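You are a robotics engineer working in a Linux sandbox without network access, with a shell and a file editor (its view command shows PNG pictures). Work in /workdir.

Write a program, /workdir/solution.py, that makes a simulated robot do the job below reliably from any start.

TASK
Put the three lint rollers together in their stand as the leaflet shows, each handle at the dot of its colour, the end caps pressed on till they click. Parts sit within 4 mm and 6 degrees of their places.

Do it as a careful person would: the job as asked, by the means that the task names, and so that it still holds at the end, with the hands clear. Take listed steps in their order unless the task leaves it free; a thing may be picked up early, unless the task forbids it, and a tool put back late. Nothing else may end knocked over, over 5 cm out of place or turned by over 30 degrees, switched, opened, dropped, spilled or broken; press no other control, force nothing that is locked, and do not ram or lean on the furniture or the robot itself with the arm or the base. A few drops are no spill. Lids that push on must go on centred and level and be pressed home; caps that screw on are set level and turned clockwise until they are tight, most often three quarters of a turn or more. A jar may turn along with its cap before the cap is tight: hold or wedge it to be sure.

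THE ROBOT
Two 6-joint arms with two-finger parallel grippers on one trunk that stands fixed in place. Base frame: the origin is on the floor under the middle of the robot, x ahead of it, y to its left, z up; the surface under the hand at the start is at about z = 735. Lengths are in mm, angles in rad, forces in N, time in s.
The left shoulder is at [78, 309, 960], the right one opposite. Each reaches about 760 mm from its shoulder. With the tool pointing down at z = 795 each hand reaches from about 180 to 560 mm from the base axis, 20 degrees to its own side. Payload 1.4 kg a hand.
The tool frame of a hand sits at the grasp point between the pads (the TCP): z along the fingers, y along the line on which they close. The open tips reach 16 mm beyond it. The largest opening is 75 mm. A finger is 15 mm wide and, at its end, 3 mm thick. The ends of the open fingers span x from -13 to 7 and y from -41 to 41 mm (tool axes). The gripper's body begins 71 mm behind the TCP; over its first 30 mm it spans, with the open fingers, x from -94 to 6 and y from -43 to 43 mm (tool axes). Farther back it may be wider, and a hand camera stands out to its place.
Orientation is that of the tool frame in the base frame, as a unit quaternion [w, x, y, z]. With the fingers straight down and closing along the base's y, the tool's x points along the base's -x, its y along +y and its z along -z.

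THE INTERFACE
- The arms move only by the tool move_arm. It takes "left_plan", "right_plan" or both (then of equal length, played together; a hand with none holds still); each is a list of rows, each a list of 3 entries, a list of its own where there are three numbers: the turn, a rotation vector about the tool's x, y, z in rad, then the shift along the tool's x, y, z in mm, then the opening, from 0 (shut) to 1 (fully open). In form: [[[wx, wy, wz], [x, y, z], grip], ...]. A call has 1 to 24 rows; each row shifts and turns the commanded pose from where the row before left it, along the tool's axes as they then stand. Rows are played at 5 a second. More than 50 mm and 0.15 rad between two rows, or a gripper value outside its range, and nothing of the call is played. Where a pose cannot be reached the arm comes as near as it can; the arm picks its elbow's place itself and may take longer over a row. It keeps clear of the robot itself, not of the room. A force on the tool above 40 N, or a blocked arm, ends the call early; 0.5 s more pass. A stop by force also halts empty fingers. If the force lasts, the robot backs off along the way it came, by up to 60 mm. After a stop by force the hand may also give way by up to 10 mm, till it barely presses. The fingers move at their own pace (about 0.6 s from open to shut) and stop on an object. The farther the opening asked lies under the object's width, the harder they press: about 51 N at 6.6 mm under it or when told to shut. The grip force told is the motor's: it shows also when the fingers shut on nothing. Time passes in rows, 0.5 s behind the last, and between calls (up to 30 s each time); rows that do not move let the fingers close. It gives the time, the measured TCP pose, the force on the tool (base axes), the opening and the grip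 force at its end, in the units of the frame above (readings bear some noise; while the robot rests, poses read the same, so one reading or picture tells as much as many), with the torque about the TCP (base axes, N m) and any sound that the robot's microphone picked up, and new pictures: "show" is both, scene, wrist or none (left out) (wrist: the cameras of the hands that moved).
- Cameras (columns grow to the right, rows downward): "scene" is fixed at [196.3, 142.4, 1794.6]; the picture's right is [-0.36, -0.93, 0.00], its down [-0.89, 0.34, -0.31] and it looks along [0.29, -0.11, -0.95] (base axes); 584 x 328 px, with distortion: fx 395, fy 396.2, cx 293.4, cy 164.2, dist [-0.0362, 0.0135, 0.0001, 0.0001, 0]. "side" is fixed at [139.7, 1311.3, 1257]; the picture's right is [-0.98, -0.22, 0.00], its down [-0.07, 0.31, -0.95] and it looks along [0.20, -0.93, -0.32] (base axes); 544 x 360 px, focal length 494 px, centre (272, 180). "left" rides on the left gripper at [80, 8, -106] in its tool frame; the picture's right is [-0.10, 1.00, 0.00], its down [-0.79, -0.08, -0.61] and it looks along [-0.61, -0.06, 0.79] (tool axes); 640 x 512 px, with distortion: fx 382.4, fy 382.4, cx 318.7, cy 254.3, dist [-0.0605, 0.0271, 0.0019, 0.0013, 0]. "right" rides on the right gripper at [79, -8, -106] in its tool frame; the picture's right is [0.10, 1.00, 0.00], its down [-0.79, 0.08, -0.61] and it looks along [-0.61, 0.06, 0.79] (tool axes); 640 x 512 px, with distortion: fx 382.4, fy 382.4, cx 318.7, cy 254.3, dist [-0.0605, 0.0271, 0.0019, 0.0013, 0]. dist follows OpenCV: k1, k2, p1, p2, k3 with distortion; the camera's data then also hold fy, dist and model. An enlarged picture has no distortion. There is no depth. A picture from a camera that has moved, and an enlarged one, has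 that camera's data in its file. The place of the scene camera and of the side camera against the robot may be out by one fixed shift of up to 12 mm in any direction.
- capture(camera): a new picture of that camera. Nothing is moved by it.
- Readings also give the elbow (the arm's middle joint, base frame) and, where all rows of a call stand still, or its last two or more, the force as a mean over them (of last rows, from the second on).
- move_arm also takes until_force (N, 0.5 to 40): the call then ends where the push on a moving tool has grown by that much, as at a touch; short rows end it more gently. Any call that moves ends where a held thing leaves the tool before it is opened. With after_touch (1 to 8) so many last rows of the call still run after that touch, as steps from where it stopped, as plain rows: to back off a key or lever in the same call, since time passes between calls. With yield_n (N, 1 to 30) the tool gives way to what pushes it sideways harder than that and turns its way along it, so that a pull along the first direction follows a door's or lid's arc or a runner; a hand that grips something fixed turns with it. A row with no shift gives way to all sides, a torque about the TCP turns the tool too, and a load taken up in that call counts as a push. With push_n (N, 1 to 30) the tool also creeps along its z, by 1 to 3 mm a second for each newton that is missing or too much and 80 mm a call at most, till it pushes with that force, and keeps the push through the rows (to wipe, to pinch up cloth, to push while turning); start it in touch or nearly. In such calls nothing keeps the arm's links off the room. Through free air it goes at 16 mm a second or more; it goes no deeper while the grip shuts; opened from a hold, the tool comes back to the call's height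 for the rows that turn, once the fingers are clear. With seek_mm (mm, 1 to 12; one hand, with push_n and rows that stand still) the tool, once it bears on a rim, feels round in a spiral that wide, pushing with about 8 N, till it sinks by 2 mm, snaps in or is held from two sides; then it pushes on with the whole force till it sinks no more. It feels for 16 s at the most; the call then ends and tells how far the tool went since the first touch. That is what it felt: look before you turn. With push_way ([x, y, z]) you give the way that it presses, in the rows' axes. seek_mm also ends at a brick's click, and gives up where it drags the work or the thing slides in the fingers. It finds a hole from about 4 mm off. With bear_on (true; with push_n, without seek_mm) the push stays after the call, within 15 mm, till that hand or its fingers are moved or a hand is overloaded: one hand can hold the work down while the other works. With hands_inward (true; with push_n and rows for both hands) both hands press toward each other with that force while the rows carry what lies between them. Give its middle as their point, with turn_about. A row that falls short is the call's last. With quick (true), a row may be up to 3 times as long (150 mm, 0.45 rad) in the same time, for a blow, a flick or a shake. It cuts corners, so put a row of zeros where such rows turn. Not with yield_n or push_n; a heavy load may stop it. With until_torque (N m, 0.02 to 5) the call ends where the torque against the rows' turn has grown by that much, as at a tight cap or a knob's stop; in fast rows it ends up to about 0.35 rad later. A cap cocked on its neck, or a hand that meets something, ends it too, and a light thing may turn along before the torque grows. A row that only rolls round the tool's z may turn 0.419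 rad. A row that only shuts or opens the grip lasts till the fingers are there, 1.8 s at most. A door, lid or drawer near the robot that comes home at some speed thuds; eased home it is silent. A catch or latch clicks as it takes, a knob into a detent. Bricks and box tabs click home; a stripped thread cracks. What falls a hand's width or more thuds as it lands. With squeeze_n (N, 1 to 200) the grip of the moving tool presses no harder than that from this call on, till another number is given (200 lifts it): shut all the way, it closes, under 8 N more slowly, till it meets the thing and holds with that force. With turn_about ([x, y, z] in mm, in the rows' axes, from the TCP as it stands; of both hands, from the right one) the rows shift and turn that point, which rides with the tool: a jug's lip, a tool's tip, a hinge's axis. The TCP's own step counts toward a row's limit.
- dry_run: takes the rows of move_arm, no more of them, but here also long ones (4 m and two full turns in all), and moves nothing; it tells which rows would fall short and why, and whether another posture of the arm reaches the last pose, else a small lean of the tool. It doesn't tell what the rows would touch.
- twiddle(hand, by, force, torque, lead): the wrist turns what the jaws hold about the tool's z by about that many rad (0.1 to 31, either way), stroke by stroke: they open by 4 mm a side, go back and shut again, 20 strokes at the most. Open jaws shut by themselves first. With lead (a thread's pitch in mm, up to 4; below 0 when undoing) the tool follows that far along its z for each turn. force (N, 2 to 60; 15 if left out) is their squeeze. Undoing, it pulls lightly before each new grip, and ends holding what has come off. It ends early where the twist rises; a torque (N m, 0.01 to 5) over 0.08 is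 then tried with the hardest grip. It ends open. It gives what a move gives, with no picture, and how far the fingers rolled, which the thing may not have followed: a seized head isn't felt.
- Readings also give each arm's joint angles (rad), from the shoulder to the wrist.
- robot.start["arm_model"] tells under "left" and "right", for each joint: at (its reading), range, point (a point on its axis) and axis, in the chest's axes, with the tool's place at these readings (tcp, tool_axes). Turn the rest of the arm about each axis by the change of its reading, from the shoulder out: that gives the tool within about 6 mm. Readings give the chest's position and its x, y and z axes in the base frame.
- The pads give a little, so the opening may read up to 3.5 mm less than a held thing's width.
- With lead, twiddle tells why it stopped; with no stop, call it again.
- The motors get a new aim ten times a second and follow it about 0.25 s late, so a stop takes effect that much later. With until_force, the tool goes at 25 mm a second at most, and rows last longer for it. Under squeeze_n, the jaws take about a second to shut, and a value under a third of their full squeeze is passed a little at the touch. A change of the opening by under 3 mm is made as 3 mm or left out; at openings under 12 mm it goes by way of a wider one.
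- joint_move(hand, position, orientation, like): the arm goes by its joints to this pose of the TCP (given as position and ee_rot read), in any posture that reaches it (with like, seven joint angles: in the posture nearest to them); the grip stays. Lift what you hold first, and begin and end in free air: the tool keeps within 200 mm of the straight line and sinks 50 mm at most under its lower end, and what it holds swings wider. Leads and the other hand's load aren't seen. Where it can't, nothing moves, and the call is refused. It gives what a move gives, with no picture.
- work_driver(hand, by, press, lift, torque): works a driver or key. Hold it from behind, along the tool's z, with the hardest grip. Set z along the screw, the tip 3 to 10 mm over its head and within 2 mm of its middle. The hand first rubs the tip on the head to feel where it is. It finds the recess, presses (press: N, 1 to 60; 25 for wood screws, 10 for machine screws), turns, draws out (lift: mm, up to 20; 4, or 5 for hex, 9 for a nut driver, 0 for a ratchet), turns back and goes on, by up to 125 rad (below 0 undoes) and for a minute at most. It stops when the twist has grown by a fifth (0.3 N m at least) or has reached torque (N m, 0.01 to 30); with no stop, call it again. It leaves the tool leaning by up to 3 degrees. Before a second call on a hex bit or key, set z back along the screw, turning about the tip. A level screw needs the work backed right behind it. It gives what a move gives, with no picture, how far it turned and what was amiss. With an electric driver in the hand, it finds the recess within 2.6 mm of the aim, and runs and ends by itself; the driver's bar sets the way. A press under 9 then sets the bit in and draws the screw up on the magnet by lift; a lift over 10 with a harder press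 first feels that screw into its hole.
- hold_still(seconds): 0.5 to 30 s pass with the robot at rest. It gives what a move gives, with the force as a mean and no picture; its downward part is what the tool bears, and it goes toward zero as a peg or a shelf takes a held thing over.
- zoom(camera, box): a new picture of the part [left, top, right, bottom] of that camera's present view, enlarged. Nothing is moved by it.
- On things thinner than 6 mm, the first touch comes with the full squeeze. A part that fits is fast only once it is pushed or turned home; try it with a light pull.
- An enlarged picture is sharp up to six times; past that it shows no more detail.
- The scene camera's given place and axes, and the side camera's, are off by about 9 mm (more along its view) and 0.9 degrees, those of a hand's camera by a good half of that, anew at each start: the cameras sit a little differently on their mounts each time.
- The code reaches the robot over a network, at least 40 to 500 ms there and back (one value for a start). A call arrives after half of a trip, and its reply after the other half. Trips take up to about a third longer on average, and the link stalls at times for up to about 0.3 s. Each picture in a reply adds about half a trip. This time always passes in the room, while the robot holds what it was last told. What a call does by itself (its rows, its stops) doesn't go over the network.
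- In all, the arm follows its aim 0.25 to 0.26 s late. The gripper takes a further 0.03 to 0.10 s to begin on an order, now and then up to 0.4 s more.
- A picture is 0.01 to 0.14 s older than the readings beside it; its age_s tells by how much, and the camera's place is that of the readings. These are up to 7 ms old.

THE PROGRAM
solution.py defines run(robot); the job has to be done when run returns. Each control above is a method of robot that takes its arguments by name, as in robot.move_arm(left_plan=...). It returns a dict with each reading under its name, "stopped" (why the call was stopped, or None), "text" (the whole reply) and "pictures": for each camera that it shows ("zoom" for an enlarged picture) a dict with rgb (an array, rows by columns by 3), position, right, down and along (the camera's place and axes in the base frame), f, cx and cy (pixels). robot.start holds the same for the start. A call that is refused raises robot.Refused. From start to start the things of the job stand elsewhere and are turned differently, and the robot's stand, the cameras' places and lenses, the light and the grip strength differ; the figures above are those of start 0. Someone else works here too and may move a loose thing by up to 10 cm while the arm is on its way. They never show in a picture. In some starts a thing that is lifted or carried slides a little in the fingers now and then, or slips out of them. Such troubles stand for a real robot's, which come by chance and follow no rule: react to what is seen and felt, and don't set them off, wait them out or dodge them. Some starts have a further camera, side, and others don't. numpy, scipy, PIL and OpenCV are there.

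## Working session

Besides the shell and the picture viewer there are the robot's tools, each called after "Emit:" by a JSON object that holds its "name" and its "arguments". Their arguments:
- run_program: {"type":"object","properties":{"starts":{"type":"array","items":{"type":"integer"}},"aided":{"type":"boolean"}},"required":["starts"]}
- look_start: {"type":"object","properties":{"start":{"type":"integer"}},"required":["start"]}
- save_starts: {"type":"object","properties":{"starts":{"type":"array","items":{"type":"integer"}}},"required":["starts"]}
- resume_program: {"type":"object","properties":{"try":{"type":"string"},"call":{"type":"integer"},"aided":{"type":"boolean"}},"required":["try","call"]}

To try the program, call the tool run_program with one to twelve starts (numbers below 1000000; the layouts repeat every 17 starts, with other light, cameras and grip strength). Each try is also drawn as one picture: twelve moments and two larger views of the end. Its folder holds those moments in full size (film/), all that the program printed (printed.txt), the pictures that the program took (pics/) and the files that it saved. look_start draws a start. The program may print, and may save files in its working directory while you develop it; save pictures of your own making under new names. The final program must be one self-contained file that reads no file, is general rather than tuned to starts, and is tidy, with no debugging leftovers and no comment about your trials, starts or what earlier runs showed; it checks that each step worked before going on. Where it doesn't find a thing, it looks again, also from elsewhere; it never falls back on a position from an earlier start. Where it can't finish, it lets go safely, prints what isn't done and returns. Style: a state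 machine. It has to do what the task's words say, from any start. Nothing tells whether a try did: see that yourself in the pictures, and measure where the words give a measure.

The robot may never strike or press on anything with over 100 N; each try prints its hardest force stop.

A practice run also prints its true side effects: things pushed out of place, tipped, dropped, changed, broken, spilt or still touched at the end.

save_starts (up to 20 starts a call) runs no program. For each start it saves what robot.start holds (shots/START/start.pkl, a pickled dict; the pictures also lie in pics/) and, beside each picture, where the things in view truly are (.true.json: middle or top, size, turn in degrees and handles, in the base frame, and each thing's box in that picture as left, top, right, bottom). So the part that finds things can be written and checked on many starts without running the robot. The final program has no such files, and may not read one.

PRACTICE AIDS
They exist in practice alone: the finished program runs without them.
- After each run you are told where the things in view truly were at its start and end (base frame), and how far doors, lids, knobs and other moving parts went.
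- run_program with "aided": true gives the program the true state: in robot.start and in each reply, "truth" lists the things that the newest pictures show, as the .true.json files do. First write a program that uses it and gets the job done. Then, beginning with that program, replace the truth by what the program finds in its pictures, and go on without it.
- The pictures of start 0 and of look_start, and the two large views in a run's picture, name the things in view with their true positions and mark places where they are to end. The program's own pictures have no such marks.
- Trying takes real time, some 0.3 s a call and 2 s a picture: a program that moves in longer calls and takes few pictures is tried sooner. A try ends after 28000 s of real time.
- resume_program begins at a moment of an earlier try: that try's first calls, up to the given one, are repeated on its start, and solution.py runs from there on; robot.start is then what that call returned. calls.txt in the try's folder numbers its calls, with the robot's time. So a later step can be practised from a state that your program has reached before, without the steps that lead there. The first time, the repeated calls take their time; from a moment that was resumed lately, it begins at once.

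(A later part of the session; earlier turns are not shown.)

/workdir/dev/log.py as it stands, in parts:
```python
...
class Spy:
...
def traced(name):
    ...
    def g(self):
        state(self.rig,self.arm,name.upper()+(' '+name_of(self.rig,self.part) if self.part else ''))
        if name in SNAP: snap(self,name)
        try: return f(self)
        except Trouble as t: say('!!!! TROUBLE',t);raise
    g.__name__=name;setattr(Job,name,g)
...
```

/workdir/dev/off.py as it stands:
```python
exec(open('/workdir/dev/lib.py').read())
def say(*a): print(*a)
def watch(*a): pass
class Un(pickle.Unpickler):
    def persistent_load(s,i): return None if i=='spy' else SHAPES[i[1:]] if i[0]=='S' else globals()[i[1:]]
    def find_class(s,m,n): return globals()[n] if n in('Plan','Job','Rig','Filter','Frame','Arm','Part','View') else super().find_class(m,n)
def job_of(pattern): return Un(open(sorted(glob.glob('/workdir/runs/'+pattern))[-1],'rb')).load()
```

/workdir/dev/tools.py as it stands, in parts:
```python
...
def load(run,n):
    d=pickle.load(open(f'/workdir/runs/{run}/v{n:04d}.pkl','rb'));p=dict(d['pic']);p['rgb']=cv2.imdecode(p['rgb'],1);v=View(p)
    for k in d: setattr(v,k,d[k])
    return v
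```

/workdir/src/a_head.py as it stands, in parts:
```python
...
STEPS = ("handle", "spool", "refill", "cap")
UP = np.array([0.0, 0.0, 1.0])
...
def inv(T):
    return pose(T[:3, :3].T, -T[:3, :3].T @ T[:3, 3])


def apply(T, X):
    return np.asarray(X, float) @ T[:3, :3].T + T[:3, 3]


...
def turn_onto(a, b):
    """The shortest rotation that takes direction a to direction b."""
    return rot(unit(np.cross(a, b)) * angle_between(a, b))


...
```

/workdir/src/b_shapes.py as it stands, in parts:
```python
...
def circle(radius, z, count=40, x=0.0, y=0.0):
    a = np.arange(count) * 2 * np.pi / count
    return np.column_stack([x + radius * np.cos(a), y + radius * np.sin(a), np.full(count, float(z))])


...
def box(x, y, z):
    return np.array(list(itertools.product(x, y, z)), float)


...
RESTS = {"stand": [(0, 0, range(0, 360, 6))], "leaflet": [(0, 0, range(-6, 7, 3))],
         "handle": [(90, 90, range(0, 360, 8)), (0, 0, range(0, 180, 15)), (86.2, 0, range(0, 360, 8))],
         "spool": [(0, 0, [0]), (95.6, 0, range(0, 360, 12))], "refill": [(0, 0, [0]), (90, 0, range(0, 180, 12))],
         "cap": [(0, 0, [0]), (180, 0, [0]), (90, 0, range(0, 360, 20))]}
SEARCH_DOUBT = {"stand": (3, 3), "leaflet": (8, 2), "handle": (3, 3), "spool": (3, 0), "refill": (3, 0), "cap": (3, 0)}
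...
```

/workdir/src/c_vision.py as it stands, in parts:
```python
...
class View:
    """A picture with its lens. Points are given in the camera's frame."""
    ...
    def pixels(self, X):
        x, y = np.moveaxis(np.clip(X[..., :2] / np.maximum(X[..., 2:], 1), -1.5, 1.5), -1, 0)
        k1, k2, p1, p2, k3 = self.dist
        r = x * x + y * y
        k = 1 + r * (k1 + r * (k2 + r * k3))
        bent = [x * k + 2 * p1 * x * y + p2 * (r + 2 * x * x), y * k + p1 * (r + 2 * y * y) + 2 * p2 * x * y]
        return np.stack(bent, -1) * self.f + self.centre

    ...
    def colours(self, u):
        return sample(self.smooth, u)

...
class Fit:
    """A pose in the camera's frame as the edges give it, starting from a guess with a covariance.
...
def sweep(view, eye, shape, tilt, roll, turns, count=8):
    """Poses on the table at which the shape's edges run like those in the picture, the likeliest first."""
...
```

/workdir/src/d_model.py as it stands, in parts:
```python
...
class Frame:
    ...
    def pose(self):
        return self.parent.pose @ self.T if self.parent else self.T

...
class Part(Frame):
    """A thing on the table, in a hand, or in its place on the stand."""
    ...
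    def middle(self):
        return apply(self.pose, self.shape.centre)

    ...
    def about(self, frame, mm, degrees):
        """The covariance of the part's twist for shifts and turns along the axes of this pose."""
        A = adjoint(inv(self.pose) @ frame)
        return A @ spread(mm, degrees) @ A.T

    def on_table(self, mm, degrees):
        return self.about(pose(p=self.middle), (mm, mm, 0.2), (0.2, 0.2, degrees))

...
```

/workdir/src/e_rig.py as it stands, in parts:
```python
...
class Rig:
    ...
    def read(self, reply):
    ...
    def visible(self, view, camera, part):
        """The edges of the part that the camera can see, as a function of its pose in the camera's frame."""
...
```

```bash
cd /workdir; python3 dev/mont.py tmp/m.jpg 2 1.3 shots/{45,90,99,102}/pics/000_scene.png shots/{45,90}/pics/000_side.png; cat dev/mont.py dev/lib.py
```

```text
import sys
from PIL import Image, ImageDraw
def mont(files,out,cols=2,scale=1.0,label=True):
    ims=[Image.open(f).convert('RGB') for f in files]
    ims=[i.resize((int(i.width*scale),int(i.height*scale)),Image.LANCZOS) for i in ims]
    w=max(i.width for i in ims);h=max(i.height for i in ims)
    rows=(len(ims)+cols-1)//cols
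    M=Image.new('RGB',(w*cols,h*rows))
    d=ImageDraw.Draw(M)
    for k,i in enumerate(ims):
        M.paste(i,((k%cols)*w,(k//cols)*h))
        if label: d.text(((k%cols)*w+3,(k//cols)*h+3),'/'.join(files[k].split('/')[-3:]).replace('/pics',''),fill=(255,255,0),stroke_width=1,stroke_fill=(0,0,0))
    M.save(out)
if __name__=='__main__':
    mont(sys.argv[4:],sys.argv[1],int(sys.argv[2]),float(sys.argv[3]))
import glob
exec(''.join(open(f).read() for f in sorted(glob.glob('/workdir/src/*.py')))+open('/workdir/dev/tools.py').read())
```

View /workdir/tmp/m.jpg

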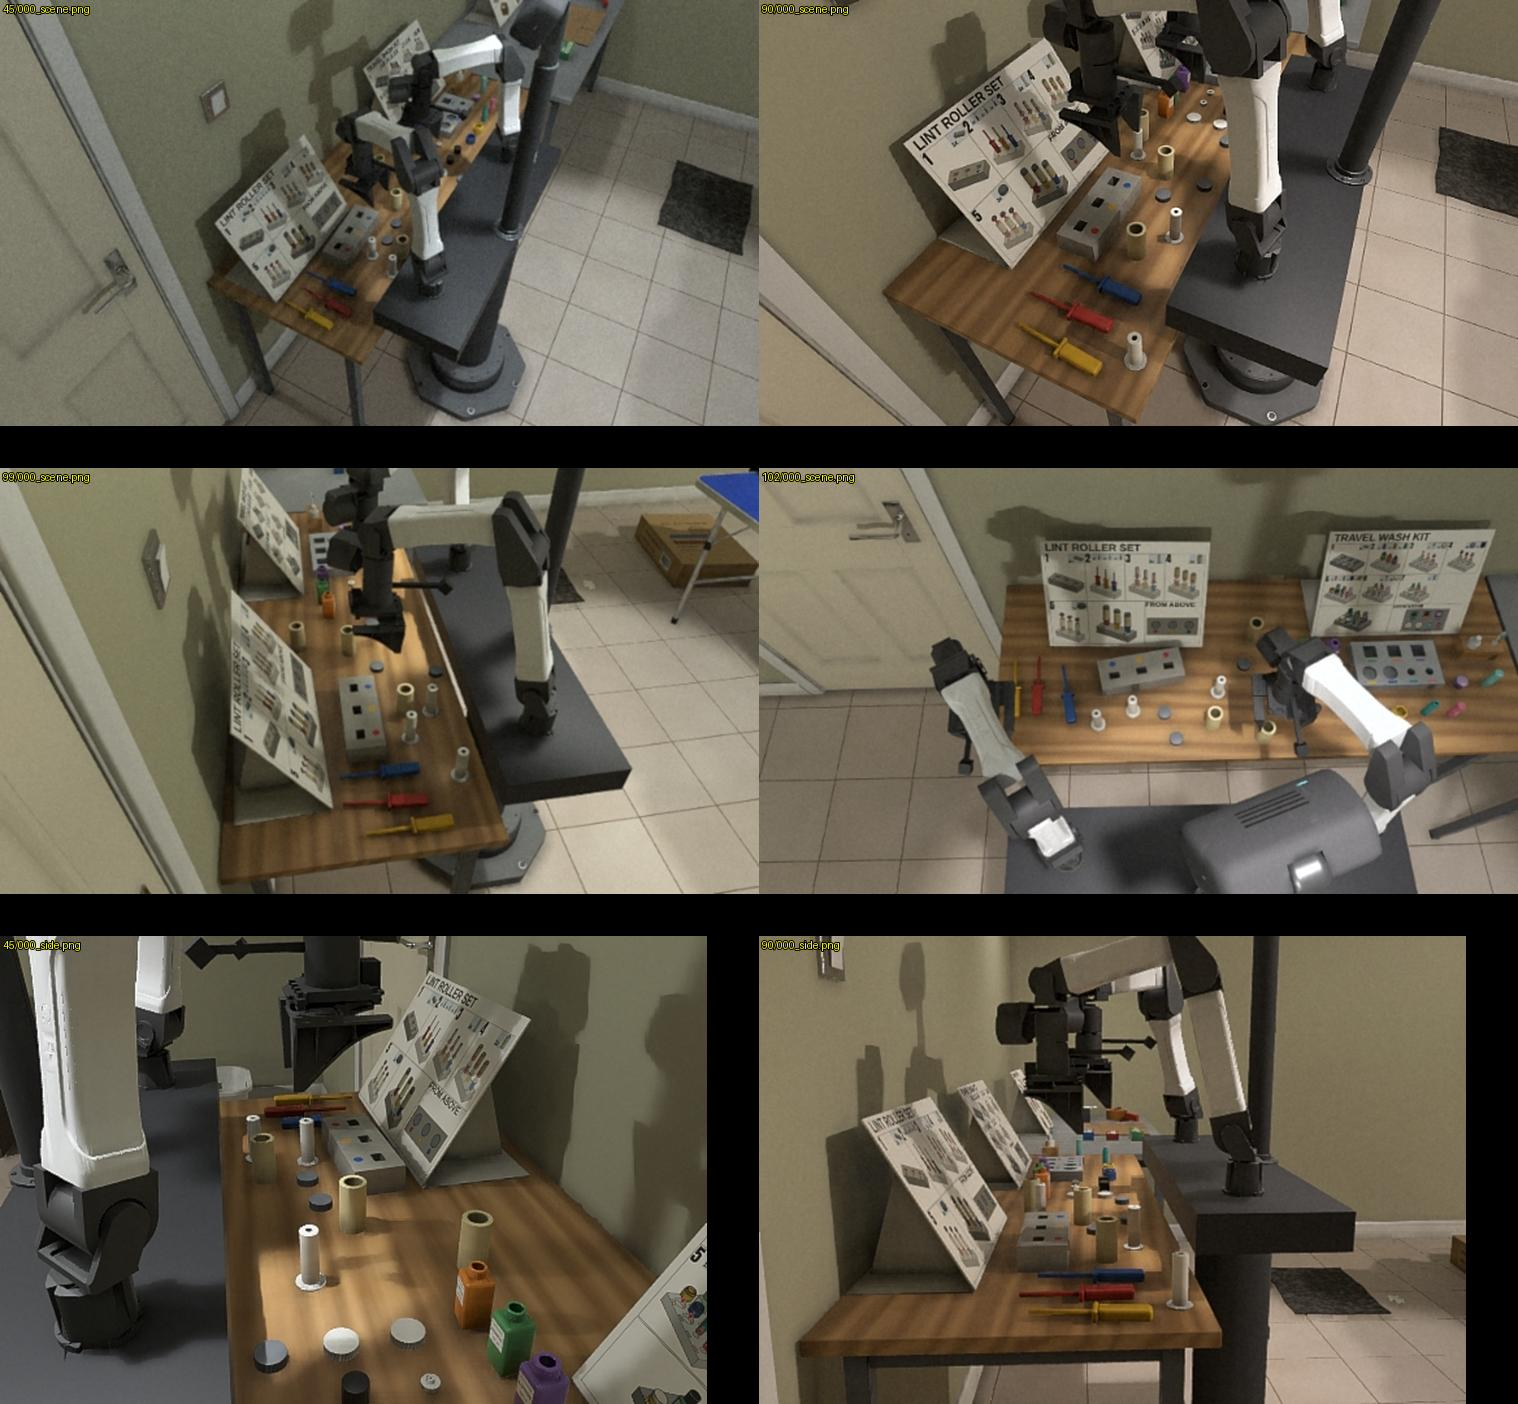

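```bash
cd /workdir; for d in runs/03[6-9]_* runs/04*; do [ -f $d/dev.txt ] || continue; echo "$(basename $d): $(grep -h 'TROUBLE' $d/dev.txt | sed 's/!!!! TROUBLE //' | cut -c1-48 | sort | uniq -c | sed 's/  */ /g' | tr '\n' ';' | cut -c1-260) $(grep -c 'left the tool' $d/dev.txt)L $(grep -c thud $d/dev.txt)T"; done
```

```text
036_start1:  1 RES 0 |0 tip(-6.7,11.1) edge z11 a91 e-1 g1.4 |1; 1 RES 0 |0 tip(-6.8,11.0) edge z9 a98 e-1 g2.0 TRO; 1 the handle is not seen in the fingers; 0L 0T
037_start0:  1 the handle is not where it was put; 15 the left arm was stopped on its way: out of reac; 5 there is no way to take a handle; 0L 2T
037_start16:  1 no free way for the left arm; 0L 0T
037_start19:  1 a handle has not come up with the fingers; 1 the handle does not go on; 0L 0T
037_start22:  1 a handle has not come up with the fingers; 1 the handle has slipped out of the fingers; 0L 0T
037_start24:  1 no light hold on the rod; 0L 0T
037_start28:  3 a handle has not come up with the fingers; 1 no free way for the left arm; 1 the left arm was stopped on its way: out of reac; 0L 0T
038_start0:  0L 0T
039_start19:  0L 0T
040_start0:  2 the handle has slipped out of the fingers; 1 the handle is not where it was put; 5 there is no way to take a handle; 0L 1T
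040_start20:  1 a pose is out of the left arm's reach; 1 the handle is not where it was put; 4 there is no way to take a handle; 0L 0T
040_start21:  0L 0T
040_start23:  1 the cap has slipped out of the fingers; 2 the handle has slipped out of the fingers; 2L 0T
040_start25:  1 a pose is out of the left arm's reach; 2 no free way for the left arm; 1L 0T
040_start26:  1 a handle is not where it was; 2 the handle has slipped out of the fingers; 0L 0T
040_start27:  0L 0T
040_start29:  6 a spool is not where it was; 1 the handle has slipped out of the fingers; 0L 0T
041_start0:  1 a refill is not where it was; 1 the handle has slipped out of the fingers; 0L 0T
041_start20:  0L 0T
041_start29:  0L 0T
041_start30:  1 a cap is not where it was; 0L 0T
041_start31:  0L 0T
041_start32:  0L 0T
041_start33:  1 a refill is not where it was; 2 no free way for the left arm; 2 the handle has slipped out of the fingers; 2L 0T
041_start35:  1 a cap is not where it was; 0L 0T
041_start36:  1L 0T
041_start39:  2L 0T
041_start41:  1 a handle is not where it was; 2 the refill cannot be brought to its place as it ; 0L 0T
041_start45:  1 a handle is not where it was; 5 a spool is not where it was; 3 no free way for the left arm; 1 the handle has slipped out of the fingers; 1 the handle is not where it was put; 5 there is no way to take a handle; 3 there is no way to take a spool; 0L 0T
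```

```bash
cd /workdir; python3 - <<'E'
import json,glob,collections
names=collections.defaultdict(list)
for s in range(17):
    seen={}
    for f in glob.glob(f'shots/{s}/pics/*.true.json'):
        for t in json.load(open(f))['things']: seen[(t['name'],tuple(t['centre']))]=t
    for t in seen.values(): names[t['name']].append((s,t['centre'],t['size']))
import numpy as np
for n,v in names.items():
    c=np.array([x[1] for x in v]);print(n,len(v),v[0][2],c.min(0),c.max(0))
E
cat dev/tools.py
```

```text
roller stand 17 [220.0, 84.0, 46.0] [351. 119. 758.] [557. 294. 758.]
red roller handle 17 [36.0, 18.0, 170.0] [325. 352. 744.] [515. 512. 744.]
roller spool 51 [38.0, 38.0, 79.0] [ 194. -148.  774.] [595. 487. 774.]
sticky refill 51 [38.0, 38.0, 75.0] [ 226. -183.  772.] [733. 278. 772.]
yellow roller handle 17 [36.0, 18.0, 170.0] [322. 415. 744.] [527. 571. 744.]
blue roller handle 17 [36.0, 18.0, 170.0] [319. 278. 744.] [528. 457. 744.]
roller end cap 51 [36.0, 36.0, 13.0] [ 186. -252.  741.] [562. 261. 741.]
pot lid 34 [39.0, 39.0, 11.0] [ 275. -300.  740.] [ 500. -150.  740.]
bottle cap 10 [28.0, 28.0, 25.0] [ 325. -370.  747.] [ 425. -270.  747.]
conditioner bottle 6 [34.0, 34.0, 78.0] [ 430. -290.  774.] [ 480. -140.  774.]
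lint roller leaflet 1 [420.0, 193.0, 265.0] [591. 160. 868.] [591. 160. 868.]
import pickle,sys,json,glob,os,time
np.set_printoptions(precision=2,suppress=True,linewidth=200)
def sheet(ims,out='tmp/m.png',cols=3,scale=1.):
    ims=[cv2.resize(np.ascontiguousarray(i),None,fx=scale,fy=scale,interpolation=cv2.INTER_AREA) for i in ims]
    h=max(i.shape[0] for i in ims);w=max(i.shape[1] for i in ims);rows=(len(ims)+cols-1)//cols
    M=np.zeros((h*rows,w*cols,3),np.uint8)
    for k,i in enumerate(ims): M[k//cols*h:k//cols*h+i.shape[0],k%cols*w:k%cols*w+i.shape[1]]=i
    cv2.imwrite(out,M[...,::-1])
def draw(v,T,X,im=None,col=(0,255,0),k=1,r=8):
    im=cv2.resize(v.rgb,None,fx=k,fy=k,interpolation=cv2.INTER_CUBIC) if im is None else im
    for p in (v.pixels(apply(T,X))+.5)*k-.5: cv2.circle(im,(int(p[0]*8),int(p[1]*8)),r,col,-1,cv2.LINE_AA,3)
    return im
def cam_pose(p):
    U,_,V=np.linalg.svd(np.array([p['right'],p['down'],p['along']]).T);return pose(U@V,p['position'])
NAMES={'roller stand':'stand','roller spool':'spool','sticky refill':'refill','roller end cap':'cap'}
def true_pose(t):
    k=NAMES.get(t['name'],'handle' if 'roller handle' in t['name'] else None)
    if k is None: return None,None
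    R=rot(t['yaw']*DEG*UP)
    if k=='handle': R=R@rot([-np.pi/2,0,0]); return k,pose(R,t['centre'])@shift(z=-85)
    return k,pose(R,[*t['centre'][:2],735])
def load(run,n):
    d=pickle.load(open(f'/workdir/runs/{run}/v{n:04d}.pkl','rb'));p=dict(d['pic']);p['rgb']=cv2.imdecode(p['rgb'],1);v=View(p)
    for k in d: setattr(v,k,d[k])
    return v
```

```bash
cd /workdir; for d in 040_start23 040_start25 041_start33 041_start36 041_start39; do echo "== $d"; grep -n -B3 -A6 'left the tool' runs/$d/dev.txt | grep -v '^[0-9]*-     v' | cut -c1-210; done | head -120
```

```text
== 040_start23
188-   pinch 7.40 7.80 [2.6, 3.3, 3.0, 2.9]
189-   pinch 7.55 7.80 [2.3, 2.4, 1.9, 2.4]
190-#258 t392.1 RAISE_HANDLE handle2 l [464. 580. 755.] p5 o 7.80 g 2.40 F [ 0.6 -1.2  2.1] | in hand [32.3  0.5  8.3] a95 tilt 90.4 true [19.6  4.4  0.1]
191:   #259 move_arm stopped in row 8 (left hand): the held thing left the tool; the commanded pose is now the measured one | stopped in row 8 (left hand): the held thing left the tool; the commanded pose is no
192-!!!! TROUBLE the handle has slipped out of the fingers
193-#260 t396.9 RECOVER handle2 l [435. 574. 791.] p3 o 0.00 g 41.20 F [ 0.7 -0.4  0.8] | in hand [23.3  0.7 31. ] a40 tilt 37.7 true [ 1.4  2.1 29. ]
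194-#261 t398.6 SURVEY handle2 l [431. 578. 836.] p3 o 0.00 g 40.40 F [ 1.9  1.1 -1.4] 
--
504-   settle True 2 [-0.9 -1.2  3.1] -> [ 1.1 -0.2  0.4]
506-#508 t802.1 LIFT cap0 l [354. 259. 754.] p15 o 34.40 g 34.90 F [ 0.3 -0.4  1. ] | in hand [ 0.2  0.  11.2] a15 tilt 0.2
507:   #509 move_arm stopped in row 5 (left hand): the held thing left the tool; the commanded pose is now the measured one | stopped in row 5 (left hand): the held thing left the tool; the commanded pose is no
508-!!!! TROUBLE the cap has slipped out of the fingers
509-#509 t804.2 RECOVER cap0 l [357. 259. 791.] p15 o 15.50 g 0.00 F [-0.3 -0.2 -1.3] | in hand [ 0.2  0.  11.2] a15 tilt 0.2
510-#510 t805.9 SURVEY cap0 l [345. 259. 841.] p15 o 0.00 g 44.80 F [ 1.1  0.7 -0.9] 
== 040_start25
159-   pinch 7.55 8.40 [0.1, 0.1, 0.1, 0.0]
160-   pinch 7.40 8.40 [0.1, 0.1, 0.0, 0.0]
161-   pinch 7.25 7.60 [3.6, 3.7, 3.6, 3.7]
162:   #208 move_arm stopped in row 3 (left hand): the held thing left the tool; the commanded pose is now the measured one | stopped in row 3 (left hand): the held thing left the tool; the commanded pose is no
163-   pinch 7.40 7.60 [3.0, 2.8, 2.6, 3.3]
164-#211 t273.6 RAISE_HANDLE handle2 l [568. 409. 753.] p30 o 7.60 g 3.30 F [ 0.3  0.2 -0.6] | in hand [20.7  0.  -1.2] a120 tilt 90.2 true [-12.1  12.6   0.1]
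165-#214 t285.1 STAND_HANDLE handle2 l [379. 415. 919.] p40 o 6.80 g 52.30 F [1.5 0.8 0.5] | in hand [20.7 -0.1 23.3] a40 tilt 0.5 true [-47.3   9.8  11.8]
168-#216 t285.1   watch l [379. 415. 920.] p40 o 6.80 g 52.30 F [1.5 0.8 0.5] | in hand [23.5 -1.3 16.3] a73 tilt 32.9 true [-11.4   9.   -0.8]
== 041_start33
104-   pinch 7.55 8.20 [0.2, 0.4, 0.3, 0.3]
105-   pinch 7.40 7.80 [1.1, 0.3, 0.5, 0.5]
106-   pinch 7.25 7.40 [40.7, 39.0, 39.2, 2.8]
107:   #116 move_arm stopped in row 4 (left hand): the held thing left the tool; the commanded pose is now the measured one | stopped in row 4 (left hand): the held thing left the tool; the commanded pose is no
108-   pinch 7.40 7.40 [2.8, 3.4, 3.3, 2.8]
109-   pinch 7.55 7.40 [2.7, 2.1, 2.5, 2.3]
110-#124 t171.3 RAISE_HANDLE handle1 l [435. 393. 753.] p21 o 7.40 g 2.30 F [0.6 0.1 0.5] | in hand [21.1 -0.1  2.4] a111 tilt 90.2 true [ 8.2 13.1  0.2]
111-#127 t181.9 STAND_HANDLE handle1 l [314. 390. 917.] p40 o 7.00 g 55.80 F [1.4 0.3 0.9] | in hand [19.  -0.3 22.5] a40 tilt 0.2 true [ 5.  12.1 -0.8]
--
194-   pinch 7.25 7.40 [0.1, 0.5, 3.1, 4.1]
195-   pinch 7.10 7.40 [2.6, 2.4, 2.4, 2.8]
196-#256 t355.4 RAISE_HANDLE handle2 l [416. 410. 754.] p8 o 7.40 g 2.80 F [-0.4 -0.2 -0.7] | in hand [24.6 -0.2  7.4] a98 tilt 90.2 true [13.2 10.5  0.1]
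197:   #257 move_arm stopped in row 5 (left hand): the held thing left the tool; the commanded pose is now the measured one | stopped in row 5 (left hand): the held thing left the tool; the commanded pose is no
198-!!!! TROUBLE the handle has slipped out of the fingers
199-#258 t359.0 RECOVER handle2 l [412. 411. 782.] p6 o 0.00 g 43.40 F [-0.3 -0.1  0.1] | in hand [19.  -0.3 24.8] a40 tilt 34.1 true [-17.7  23.6  33.8]
200-#259 t360.6 SURVEY handle2 l [407. 412. 831.] p6 o 0.00 g 43.10 F [-0.1 -0.5 -0.8] 
== 041_start36
95-   pinch 7.70 8.00 [0.7, 1.0, 0.2, 1.2]
96-   pinch 7.55 8.00 [0.2, 0.4, 0.4, 0.6]
97:   #116 move_arm stopped in row 5 (left hand): the held thing left the tool; the commanded pose is now the measured one | stopped in row 5 (left hand): the held thing left the tool; the commanded pose is now
98-   pinch 7.40 7.60 [2.7, 2.8, 2.7, 2.7]
99-   pinch 7.55 7.60 [2.9, 2.7, 3.1, 3.0]
100-   pinch 7.70 7.60 [2.6, 2.3, 2.2, 2.6]
101-#129 t198.9 RAISE_HANDLE handle2 l [564. 354. 753.] p8 o 7.60 g 2.60 F [-2.1 -0.9 -0.5] | in hand [23.1 -0.1  6.2] a98 tilt 90.2 true [ 7.  -6.8 -0. ]
102-#132 t210.3 STAND_HANDLE handle2 l [440. 357. 917.] p39 o 6.20 g 60.20 F [ 1.3  0.5 -0.1] | in hand [19.2 -0.2 22.9] a40 tilt 1.0 true [ 7.  -6.4 -2.7]
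== 041_start39
49-   pinch 7.70 8.20 [0.0, 0.2, 0.0, 0.1]
50-   pinch 7.55 8.30 [0.0, 0.1, 0.1, 0.0]
51:   #58 move_arm stopped in row 3 (left hand): the held thing left the tool; the commanded pose is now the measured one | stopped in row 3 (left hand): the held thing left the tool; the commanded pose is now 
52-   pinch 7.40 7.60 [4.6, 4.6, 4.7, 5.1]
53:   #63 move_arm stopped in row 3 (left hand): the held thing left the tool; the commanded pose is now the measured one | stopped in row 3 (left hand): the held thing left the tool; the commanded pose is now 
54-   pinch 7.55 7.70 [3.3, 3.3, 3.3, 3.8]
55-   pinch 7.70 7.80 [1.9, 1.9, 1.7, 2.0]
56-#71 t88.9 RAISE_HANDLE handle1 l [388. 366. 754.] p1 o 7.80 g 2.00 F [-0.1 -0.2 -0.8] | in hand [22.1 -0.  10.4] a89 tilt 90.2 true [ 8.1  5.7 -0.1]
57-#74 t99.2 STAND_HANDLE handle1 l [263. 372. 915.] p40 o 6.40 g 56.20 F [1.2 0.9 0.3] | in hand [17.  -0.1 22.8] a40 tilt 0.6 true [ 7.3  6.8 -2.7]
59-#76 t99.2   watch l [263. 372. 915.] p40 o 6.40 g 56.20 F [1.2 0.9 0.3] | in hand [18.8  0.1 24.2] a41 tilt 1.5 true [ 8.6  6.2 -0.5]
```

```bash
cd /workdir; cat > tmp/t9.py <<'E'
exec(open('/workdir/dev/off.py').read())
import io
for run in sys.argv[1:]:
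    d='/workdir/runs/'+run;f=sorted(glob.glob(d+'/over*.png'))[0];m=pickle.load(open(f[:-3]+'pkl','rb'))
    job=Un(open(sorted(glob.glob(d+'/job*_choose.pkl'))[0],'rb')).load();rig=job.rig
    view=View({'rgb':np.ascontiguousarray(cv2.imread(f)[...,::-1]),'f':m['f'],'cx':m['cx'],'cy':m['cy']})
    out=run+' '
    for kind in STEPS:
        out+='\n   '+kind
        ps=[p for p in rig.parts if p.kind==kind and not p.lost]
        for p in ps:
            fit=Fit(view,rig.visible(view,rig.scene,p),inv(rig.scene.pose)@p.pose,p.on_table(1,1))
            X={'cap':circle(9,13,12),'spool':circle(8,79,12),'refill':circle(15.5,75,12),'handle':box([0],[0],(25,40,55))}[kind]
            out+=f' {fit.share:.2f}{np.median(view.colours(view.pixels(apply(fit.T,X))),0).astype(int)}'
        e=Part(kind,rig.world);opts=[]
        for T in sweep(view,rig.scene.pose,e.shape,*RESTS[kind][0]):
            e.T=T
            if any(np.linalg.norm(o.middle-e.middle)<25 for o in rig.parts if not o.lost): continue
            ray=pose(turn_onto(UP,rig.scene.pose[:3,3]-e.middle),e.middle)
            fit=Fit(view,rig.visible(view,rig.scene,e),inv(rig.scene.pose)@T,e.on_table(*SEARCH_DOUBT[kind])+e.about(ray,(0,0,10),(1,1,0)))
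            opts.append((fit.share*fit.good,np.median(view.colours(view.pixels(apply(fit.T,X))),0).astype(int),e.middle[:2].astype(int)))
        out+=' ||'+''.join(f' {a:.2f}{b}@{c}' for a,b,c in sorted(opts,key=lambda o:-o[0])[:2] if a>0)
    print(out,flush=True)
E
ls runs | grep -E '^04[01]' | grep -v '041_start0\|041_start20\|041_start29' | xargs -P 2 -n 9 python3 tmp/t9.py | sed 's/\[ */[/g; s/  */ /g'
```

```text
041_start31 
 handle 0.92[109 37 26] 0.92[127 88 19] 0.90[38 56 82] ||
 spool 0.98[146 135 115] 0.95[194 180 159] 0.95[147 135 115] ||
 refill 0.84[190 168 121] 0.83[203 181 133] 0.85[163 144 99] ||
 cap 0.97[116 110 106] 0.94[125 121 116] 1.00[69 67 61] || 0.94[242 229 210]@[271 -307] 0.93[234 221 201]@[346 -310]
040_start0 
 handle 0.96[179 137 30] 0.95[45 73 115] 0.89[149 49 38] ||
 spool 0.97[254 254 253] 0.97[254 254 254] 0.96[254 251 235] ||
 refill 0.91[254 254 253] 0.90[254 254 253] 0.82[166 152 105] ||
 cap 0.98[179 182 182] 0.98[116 117 114] 0.94[193 196 196] || 0.93[254 254 254]@[439 -235] 0.92[254 254 254]@[514 -238]
040_start20 
 handle 0.92[41 69 116] 0.88[145 112 28] 0.84[121 42 34] || 0.85[128 124 108]@[787 218]
 spool 0.98[155 153 145] 0.94[136 130 115] 0.91[247 248 246] ||
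 refill 0.91[238 232 199] 0.84[221 215 182] 0.83[150 138 98] ||
 cap 0.98[177 185 198] 0.90[159 166 176] 0.90[167 175 188] || 0.86[247 247 246]@[379 -196] 0.85[245 245 245]@[454 -196]
041_start32 
 handle 0.96[149 115 23] 0.95[43 69 105] 0.78[123 41 31] ||
 spool 0.94[248 253 253] 0.90[180 177 160] 0.90[223 221 204] ||
 refill 0.91[246 242 198] 0.91[229 218 165] 0.84[154 145 101] ||
 cap 0.94[97 98 94] 0.92[156 158 156] 0.92[140 143 142] || 0.87[247 250 244]@[370 -253] 0.87[236 235 222]@[442 -253]
040_start21 
 handle 0.99[31 47 76] 0.93[97 34 28] 0.94[116 92 23] ||
 spool 0.98[224 236 245] 0.95[229 244 252] 0.91[153 158 158] ||
 refill 0.87[189 187 156] 0.85[198 198 167] 0.84[147 145 111] ||
 cap 0.92[136 147 162] 0.91[146 158 172] 0.88[106 116 124] || 0.90[228 242 251]@[364 -193] 0.88[219 230 238]@[439 -193]
041_start33 
 handle 0.96[35 53 81] 0.95[101 31 22] 0.93[155 111 20] ||
 spool 0.98[168 156 138] 0.96[196 182 163] 0.94[179 168 150] ||
 refill 0.86[188 167 120] 0.85[254 254 253] 0.78[149 131 91] || 0.86[203 180 134]@[388 -145]
 cap 0.99[82 79 75] 0.97[63 60 56] 0.90[173 167 163] || 0.77[254 253 243]@[337 -262]
040_start23 
 handle 0.97[148 48 37] 0.97[46 79 126] 0.94[175 133 29] ||
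 spool 0.90[254 254 240] 0.90[235 229 211] 0.88[192 187 167] ||
 refill 0.88[188 174 124] 0.80[242 227 173] 0.83[254 254 202] ||
 cap 0.97[109 110 107] 0.93[106 107 103] 0.90[137 139 136] || 0.86[254 251 237]@[319 -154] 0.81[240 236 218]@[394 -154]
041_start35 
 handle 0.94[141 107 24] 0.89[114 37 30] 0.77[29 52 86] ||
 spool 0.98[205 203 195] 0.94[125 122 111] 0.91[179 177 168] ||
 refill 0.83[163 154 120] 0.83[188 179 146] 0.80[137 129 98] ||
 cap 0.94[106 109 112] 0.90[146 151 155] 0.88[163 167 172] || 0.79[254 254 253]@[406 -199] 0.70[254 254 254]@[328 -199]
040_start25 
 handle 0.98[34 57 86] 0.97[139 42 31] 0.94[168 122 25] ||
 spool 0.95[254 254 253] 0.93[182 170 148] 0.86[254 253 253] ||
 refill 0.80[252 228 173] 0.77[227 204 153] 0.74[185 165 118] ||
 cap 0.98[185 178 173] 0.94[195 188 184] 0.85[186 179 174] ||
041_start36 
 handle 0.98[171 126 29] 0.96[43 64 97] 0.96[140 45 36] ||
 spool 0.97[188 179 161] 0.96[254 254 254] 0.96[254 254 245] ||
 refill 0.89[254 254 227] 0.87[254 254 253] 0.86[221 201 152] ||
 cap 0.95[167 164 164] 0.93[179 176 176] 0.93[194 192 191] || 0.92[254 254 254]@[487 -286] 0.92[254 254 254]@[412 -286]
040_start26 
 handle 0.97[103 31 25] 0.93[129 97 20] 0.92[41 69 115] ||
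 spool 0.96[184 179 168] 0.91[253 252 249] 0.90[250 247 243] || 0.67[107 69 39]@[475 -199]
 refill 0.81[149 137 98] 0.80[209 196 157] 0.79[211 198 159] ||
 cap 0.99[116 117 118] 0.92[115 116 118] 0.87[148 150 152] ||
041_start39 
 handle 0.96[185 132 31] 0.94[68 82 112] 0.92[151 54 43] ||
 spool 0.93[204 187 164] 0.91[254 254 250] 0.88[193 176 151] ||
 refill 0.84[254 235 173] 0.84[186 164 112] 0.80[196 172 124] ||
 cap 0.95[82 76 70] 0.93[143 135 128] 0.92[161 152 145] || 0.74[254 254 232]@[334 -205] 0.72[254 254 250]@[256 -205]
040_start27 
 handle 0.95[50 80 128] 0.90[175 134 30] 0.92[146 48 38] ||
 spool 0.96[254 254 254] 0.95[249 245 231] 0.84[187 181 163] ||
 refill 0.88[254 248 198] 0.88[186 174 131] 0.83[254 254 239] ||
 cap 0.92[179 180 179] 0.93[188 189 187] 0.92[179 180 180] || 1.00[52 44 24]@[565 32] 0.90[254 254 254]@[382 -190]
041_start41 
 handle 0.98[104 79 15] 0.97[87 29 22] 0.93[26 42 65] ||
 spool 0.95[203 202 198] 0.92[129 128 117] 0.90[182 180 172] ||
 refill 0.89[206 202 177] 0.78[198 191 154] 0.82[108 102 72] ||
 cap 0.92[108 111 112] 0.90[125 127 129] 0.91[112 115 117] || 0.85[192 191 184]@[505 -238] 0.77[202 202 197]@[430 -241]
040_start29 
 handle 0.91[29 49 81] 0.82[143 112 24] 0.85[117 39 32] ||
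 spool 0.91[156 157 147] 0.91[180 181 172] 0.89[150 150 138] ||
 refill 0.87[150 145 109] 0.84[197 191 152] 0.82[200 194 154] || 0.60[81 65 101]@[454 -313]
 cap 0.97[100 105 105] 0.93[68 72 71] 0.92[123 128 131] || 0.86[228 231 224]@[295 -187] 0.86[215 219 210]@[370 -187]
041_start45 
 handle 0.83[121 99 35] || 0.67[149 154 143]@[736 392]
 spool 1.00[153 156 149] ||
 refill 0.89[126 121 89] 0.89[111 105 77] ||
 cap 0.94[85 91 94] 0.86[92 99 102] 0.00[27 25 13] || 0.67[236 243 242]@[280 -223]
041_start30 
 handle 0.95[117 36 26] 0.91[144 107 20] 0.88[28 48 74] ||
 spool 0.97[176 168 152] 0.94[223 216 202] 0.66[169 162 148] ||
 refill 0.85[152 141 101] 0.86[218 203 159] 0.80[145 134 93] || 0.63[87 65 97]@[430 -328]
 cap 0.98[73 71 68] 0.93[56 55 51] 1.00[131 122 105] || 0.91[89 87 84]@[322 -4]
```

```bash
cd /workdir; ls runs/041_start33/map* runs/041_start30/map* | head -4; grep -h 'find' runs/041_start33/dev.txt | head -16;  grep -h 'find' runs/041_start30/dev.txt | head -16; python3 dev/mont.py tmp/m.jpg 2 0.9 $(ls runs/041_start33/map* | head -1) $(ls runs/041_start30/map* | head -1)
```

```text
runs/041_start30/map0022.jpg
runs/041_start30/map0434.jpg
runs/041_start33/map0020.jpg
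runs/041_start33/map0208.jpg
   find stand0 True [319. 172. 758.] [1.   0.6  0.6  0.5  0.48]
   find leaflet0 True [547. 164. 866.] [1.   1.   1.   0.74 0.7 ]
   find handle0 True [323. 340. 744.] [0.97 0.94 0.94 0.58 0.56]
   find handle1 True [344. 404. 744.] [0.95 0.94 0.58 0.52 0.08]
   find handle2 True [333. 468. 744.] [0.94 0.37 0.05]
   find spool0 True [427.  80. 774.] [0.98 0.96 0.94 0.59 0.58]
   find spool1 True [381.  -8. 774.] [0.95 0.94 0.59 0.52 0.48]
   find spool2 True [176. 344. 774.] [0.94 0.59 0.52 0.5  0.37]
   find refill0 True [236. 266. 773.] [0.87 0.85 0.83 0.8  0.68]
   find refill1 True [ 257. -262.  772.] [0.85 0.83 0.82 0.67 0.64]
   find refill2 True [208. 143. 772.] [0.82 0.8  0.63 0.49 0.48]
   find cap0 True [273. -15. 742.] [0.98 0.97 0.87 0.52 0.42]
   find cap1 True [191.  30. 742.] [0.97 0.87 0.53 0.42 0.  ]
   find cap2 True [ 268. -155.  741.] [0.87 0.52 0.42 0.   0.  ]
   find handle2 True [343. 441. 744.] [0.92 0.63 0.61 0.58 0.53]
   find handle2 True [337. 442. 744.] [0.92 0.64 0.62 0.58 0.51]
   find stand0 True [387. 241. 758.] [0.99 0.58 0.47 0.37 0.29]
   find leaflet0 True [563. 210. 867.] [0.99 0.99 0.58 0.57 0.55]
   find handle0 True [315. 460. 744.] [0.95 0.92 0.89 0.55 0.5 ]
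   find handle1 True [349. 517. 744.] [0.93 0.89 0.55 0.5  0.46]
   find handle2 True [337. 391. 744.] [0.89 0.55 0.35 0.26 0.08]
   find spool0 True [253. 278. 774.] [0.97 0.94 0.81 0.52 0.48]
   find spool1 True [237. 154. 774.] [0.94 0.82 0.51 0.5  0.38]
   find spool2 True [380.  65. 774.] [0.82 0.52 0.51 0.4  0.37]
   find refill0 True [433. -78. 773.] [0.84 0.82 0.79 0.52 0.51]
   find refill1 True [307.  78. 773.] [0.82 0.8  0.53 0.53 0.42]
   find refill2 True [557. -74. 773.] [0.8  0.52 0.52 0.5  0.42]
   find cap0 True [191. -17. 741.] [1.   0.95 0.93 0.87 0.52]
   find cap1 True [226.  47. 741.] [1.   0.93 0.91 0.52 0.48]
   find cap2 True [381.  67. 742.] [1.   0.87 0.52 0.48 0.  ]
   find cap2 True [325.  -6. 741.] [0.94 0.7  0.7  0.65 0.65]
```

View /workdir/tmp/m.jpg

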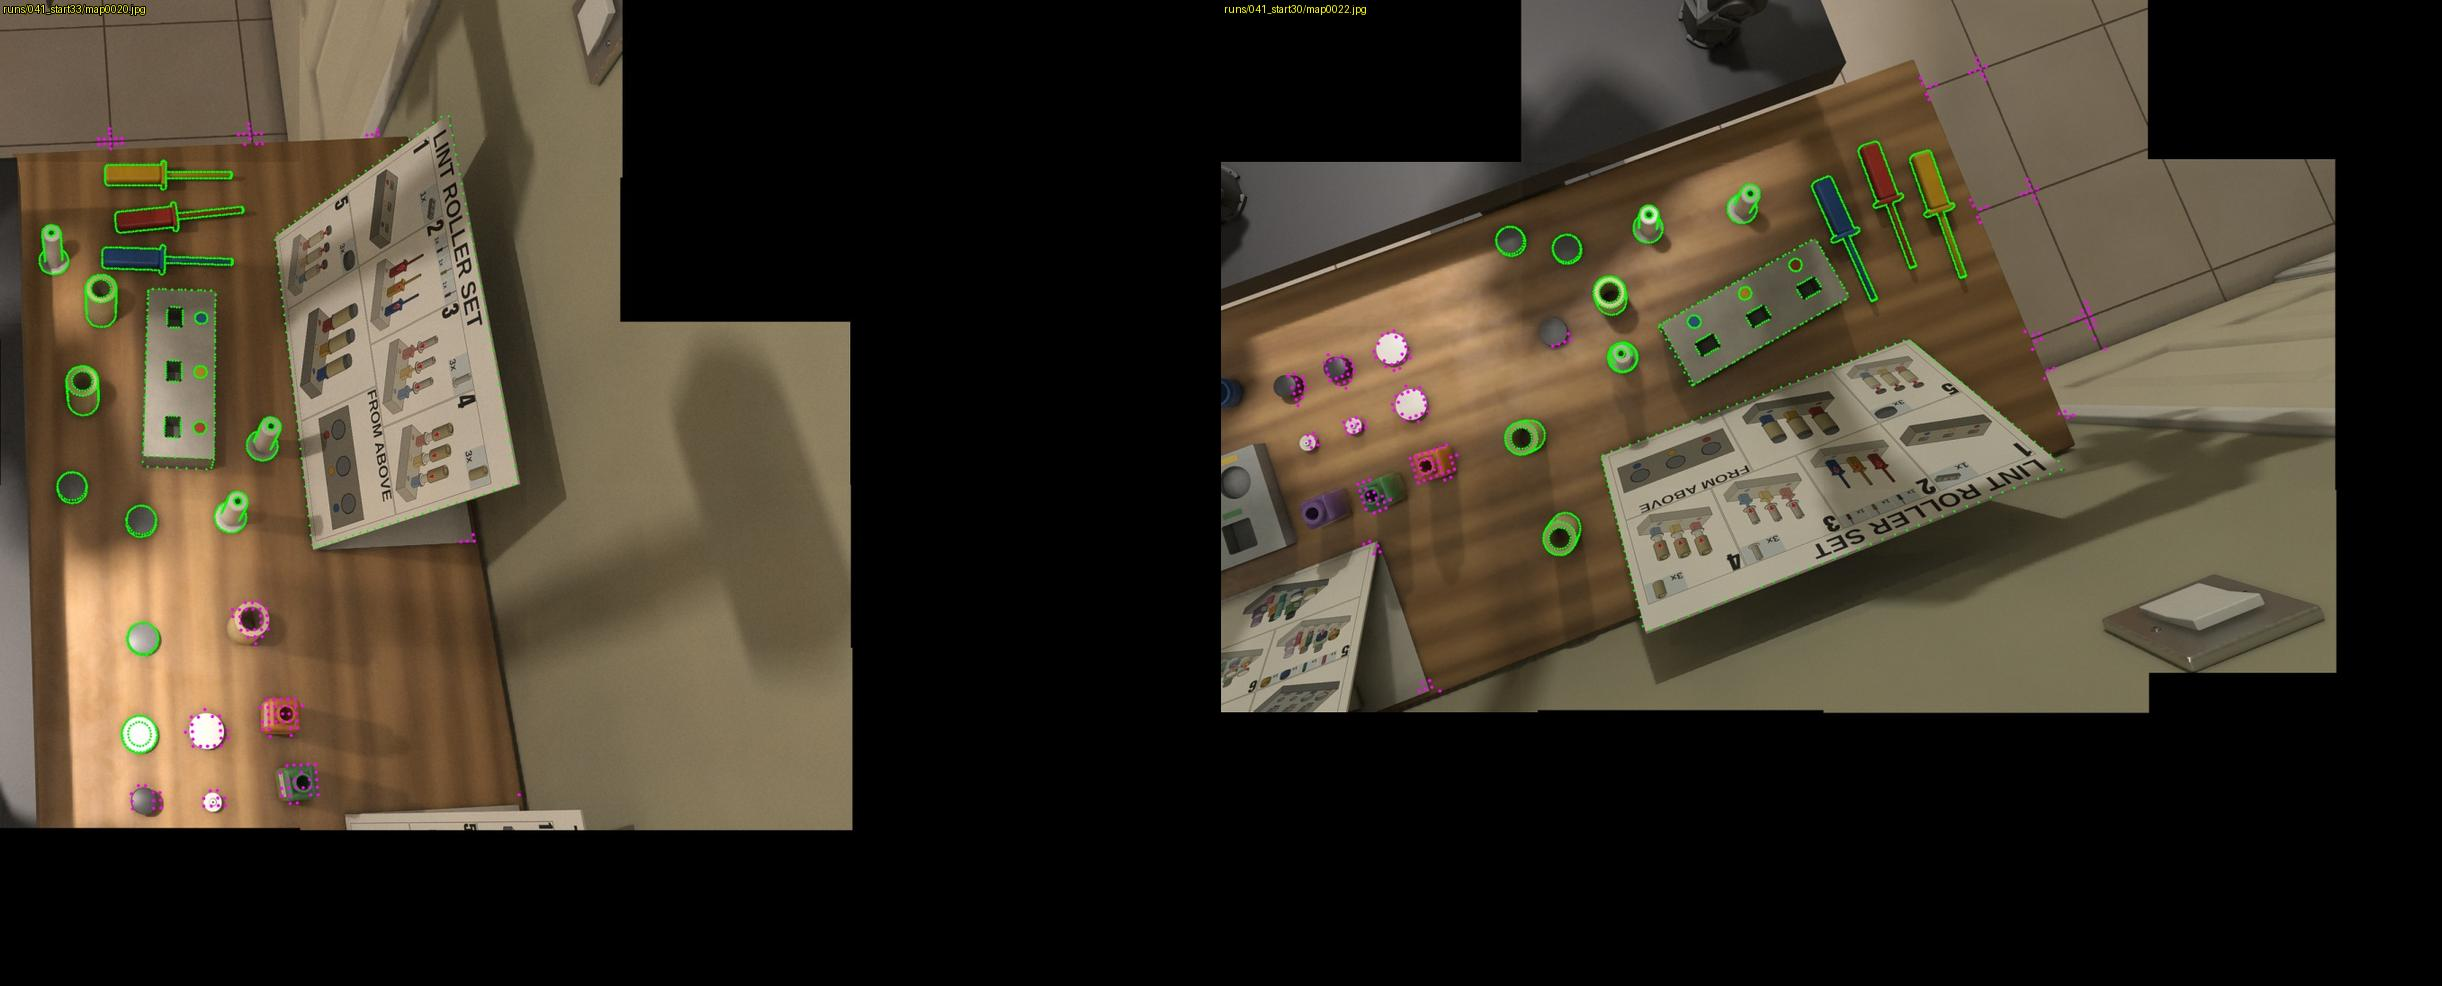

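```bash
cd /workdir; cat > tmp/t10.py <<'E'
import json,glob,pickle,numpy as np,cv2,collections
np.set_printoptions(precision=2,suppress=True,linewidth=200)
res=collections.defaultdict(list)
for f in glob.glob('shots/*/start.pkl'):
    s=int(f.split('/')[1]);st=pickle.load(open(f,'rb'))
    for cam in ('scene','left','right'):
        im=st['pictures'][cam]['rgb'].astype(float)
        for t in json.load(open(f'shots/{s}/pics/000_{cam}.true.json'))['things']:
            if 'box' not in t or t['name'] not in('pot lid','roller end cap'): continue
            l,u,r,b=t['box'];w=r-l;h=b-u
            if min(w,h)<0.7*max(w,h) or min(l,u)<2 or r>im.shape[1]-3 or b>im.shape[0]-3: continue
            cx,cy=(l+r)/2,(u+b)/2;a=np.arange(24)*np.pi/12
            def ring(k): return cv2.remap(im.astype(np.float32),(cx+k*w*np.cos(a)).astype(np.float32)[None],(cy+k*w*np.sin(a)).astype(np.float32)[None],1,borderMode=1)[0]
            c=np.median(ring(.15),0);g=np.median(ring(.85),0)
            res[cam!='scene',t['name']].append((c[0]/g[0],c.sum()/g.sum(),c[2]/g[2],c[0],s))
for k,v in sorted(res.items()):
    v=np.array(v);print(k,len(v));print(np.percentile(v[:,:4],[0,1,5,25,50,75,95,99,100],axis=0).T);print(v[np.argsort(v[:,0])[[0,1,2,-3,-2,-1]],4])
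E
python3 tmp/t10.py
```

```text
(False, 'pot lid') 118
[[  1.17   1.24   1.29   1.39   1.48   1.6    2.21   4.06   4.81]
 [  1.42   1.49   1.67   1.75   1.88   1.99   2.53   4.73   5.26]
 [  1.78   1.8    2.23   2.42   2.61   2.78   3.3    5.19   6.54]
 [108.85 122.73 140.81 170.9  205.54 240.79 254.87 255.   255.  ]]
[ 11.  76.  77.  69. 115.  46.]
(False, 'roller end cap') 267
[[  0.53   0.55   0.64   0.77   0.81   0.86   1.29   1.82   2.79]
 [  0.64   0.7    0.83   0.99   1.05   1.1    1.55   2.19   2.96]
 [  0.81   0.95   1.11   1.37   1.47   1.58   1.92   2.82   3.24]
 [ 37.4   50.81  59.27  90.4  121.59 147.44 181.12 200.79 203.72]]
[ 10.  99. 105.   6.   5.  14.]
(True, 'pot lid') 186
[[  0.38   0.52   1.21   1.35   1.44   1.55   1.85   2.34   2.38]
 [  0.45   0.59   1.53   1.73   1.85   2.01   2.43   3.     3.08]
 [  0.57   0.72   2.09   2.49   2.68   2.91   3.47   4.07   4.26]
 [ 47.66  50.37 143.45 182.14 217.78 243.17 254.84 255.   255.  ]]
[ 75.   2. 112. 106.  55.  88.]
(True, 'roller end cap') 368
[[  0.53   0.54   0.59   0.72   0.75   0.78   0.86   0.96   1.06]
 [  0.68   0.7    0.78   0.95   0.99   1.04   1.15   1.26   1.45]
 [  0.97   1.02   1.15   1.42   1.5    1.59   1.77   1.96   2.24]
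 [ 54.05  57.16  65.45 102.03 124.87 143.73 175.56 194.7  204.45]]
[ 10. 103. 101. 123.   3.   3.]
```

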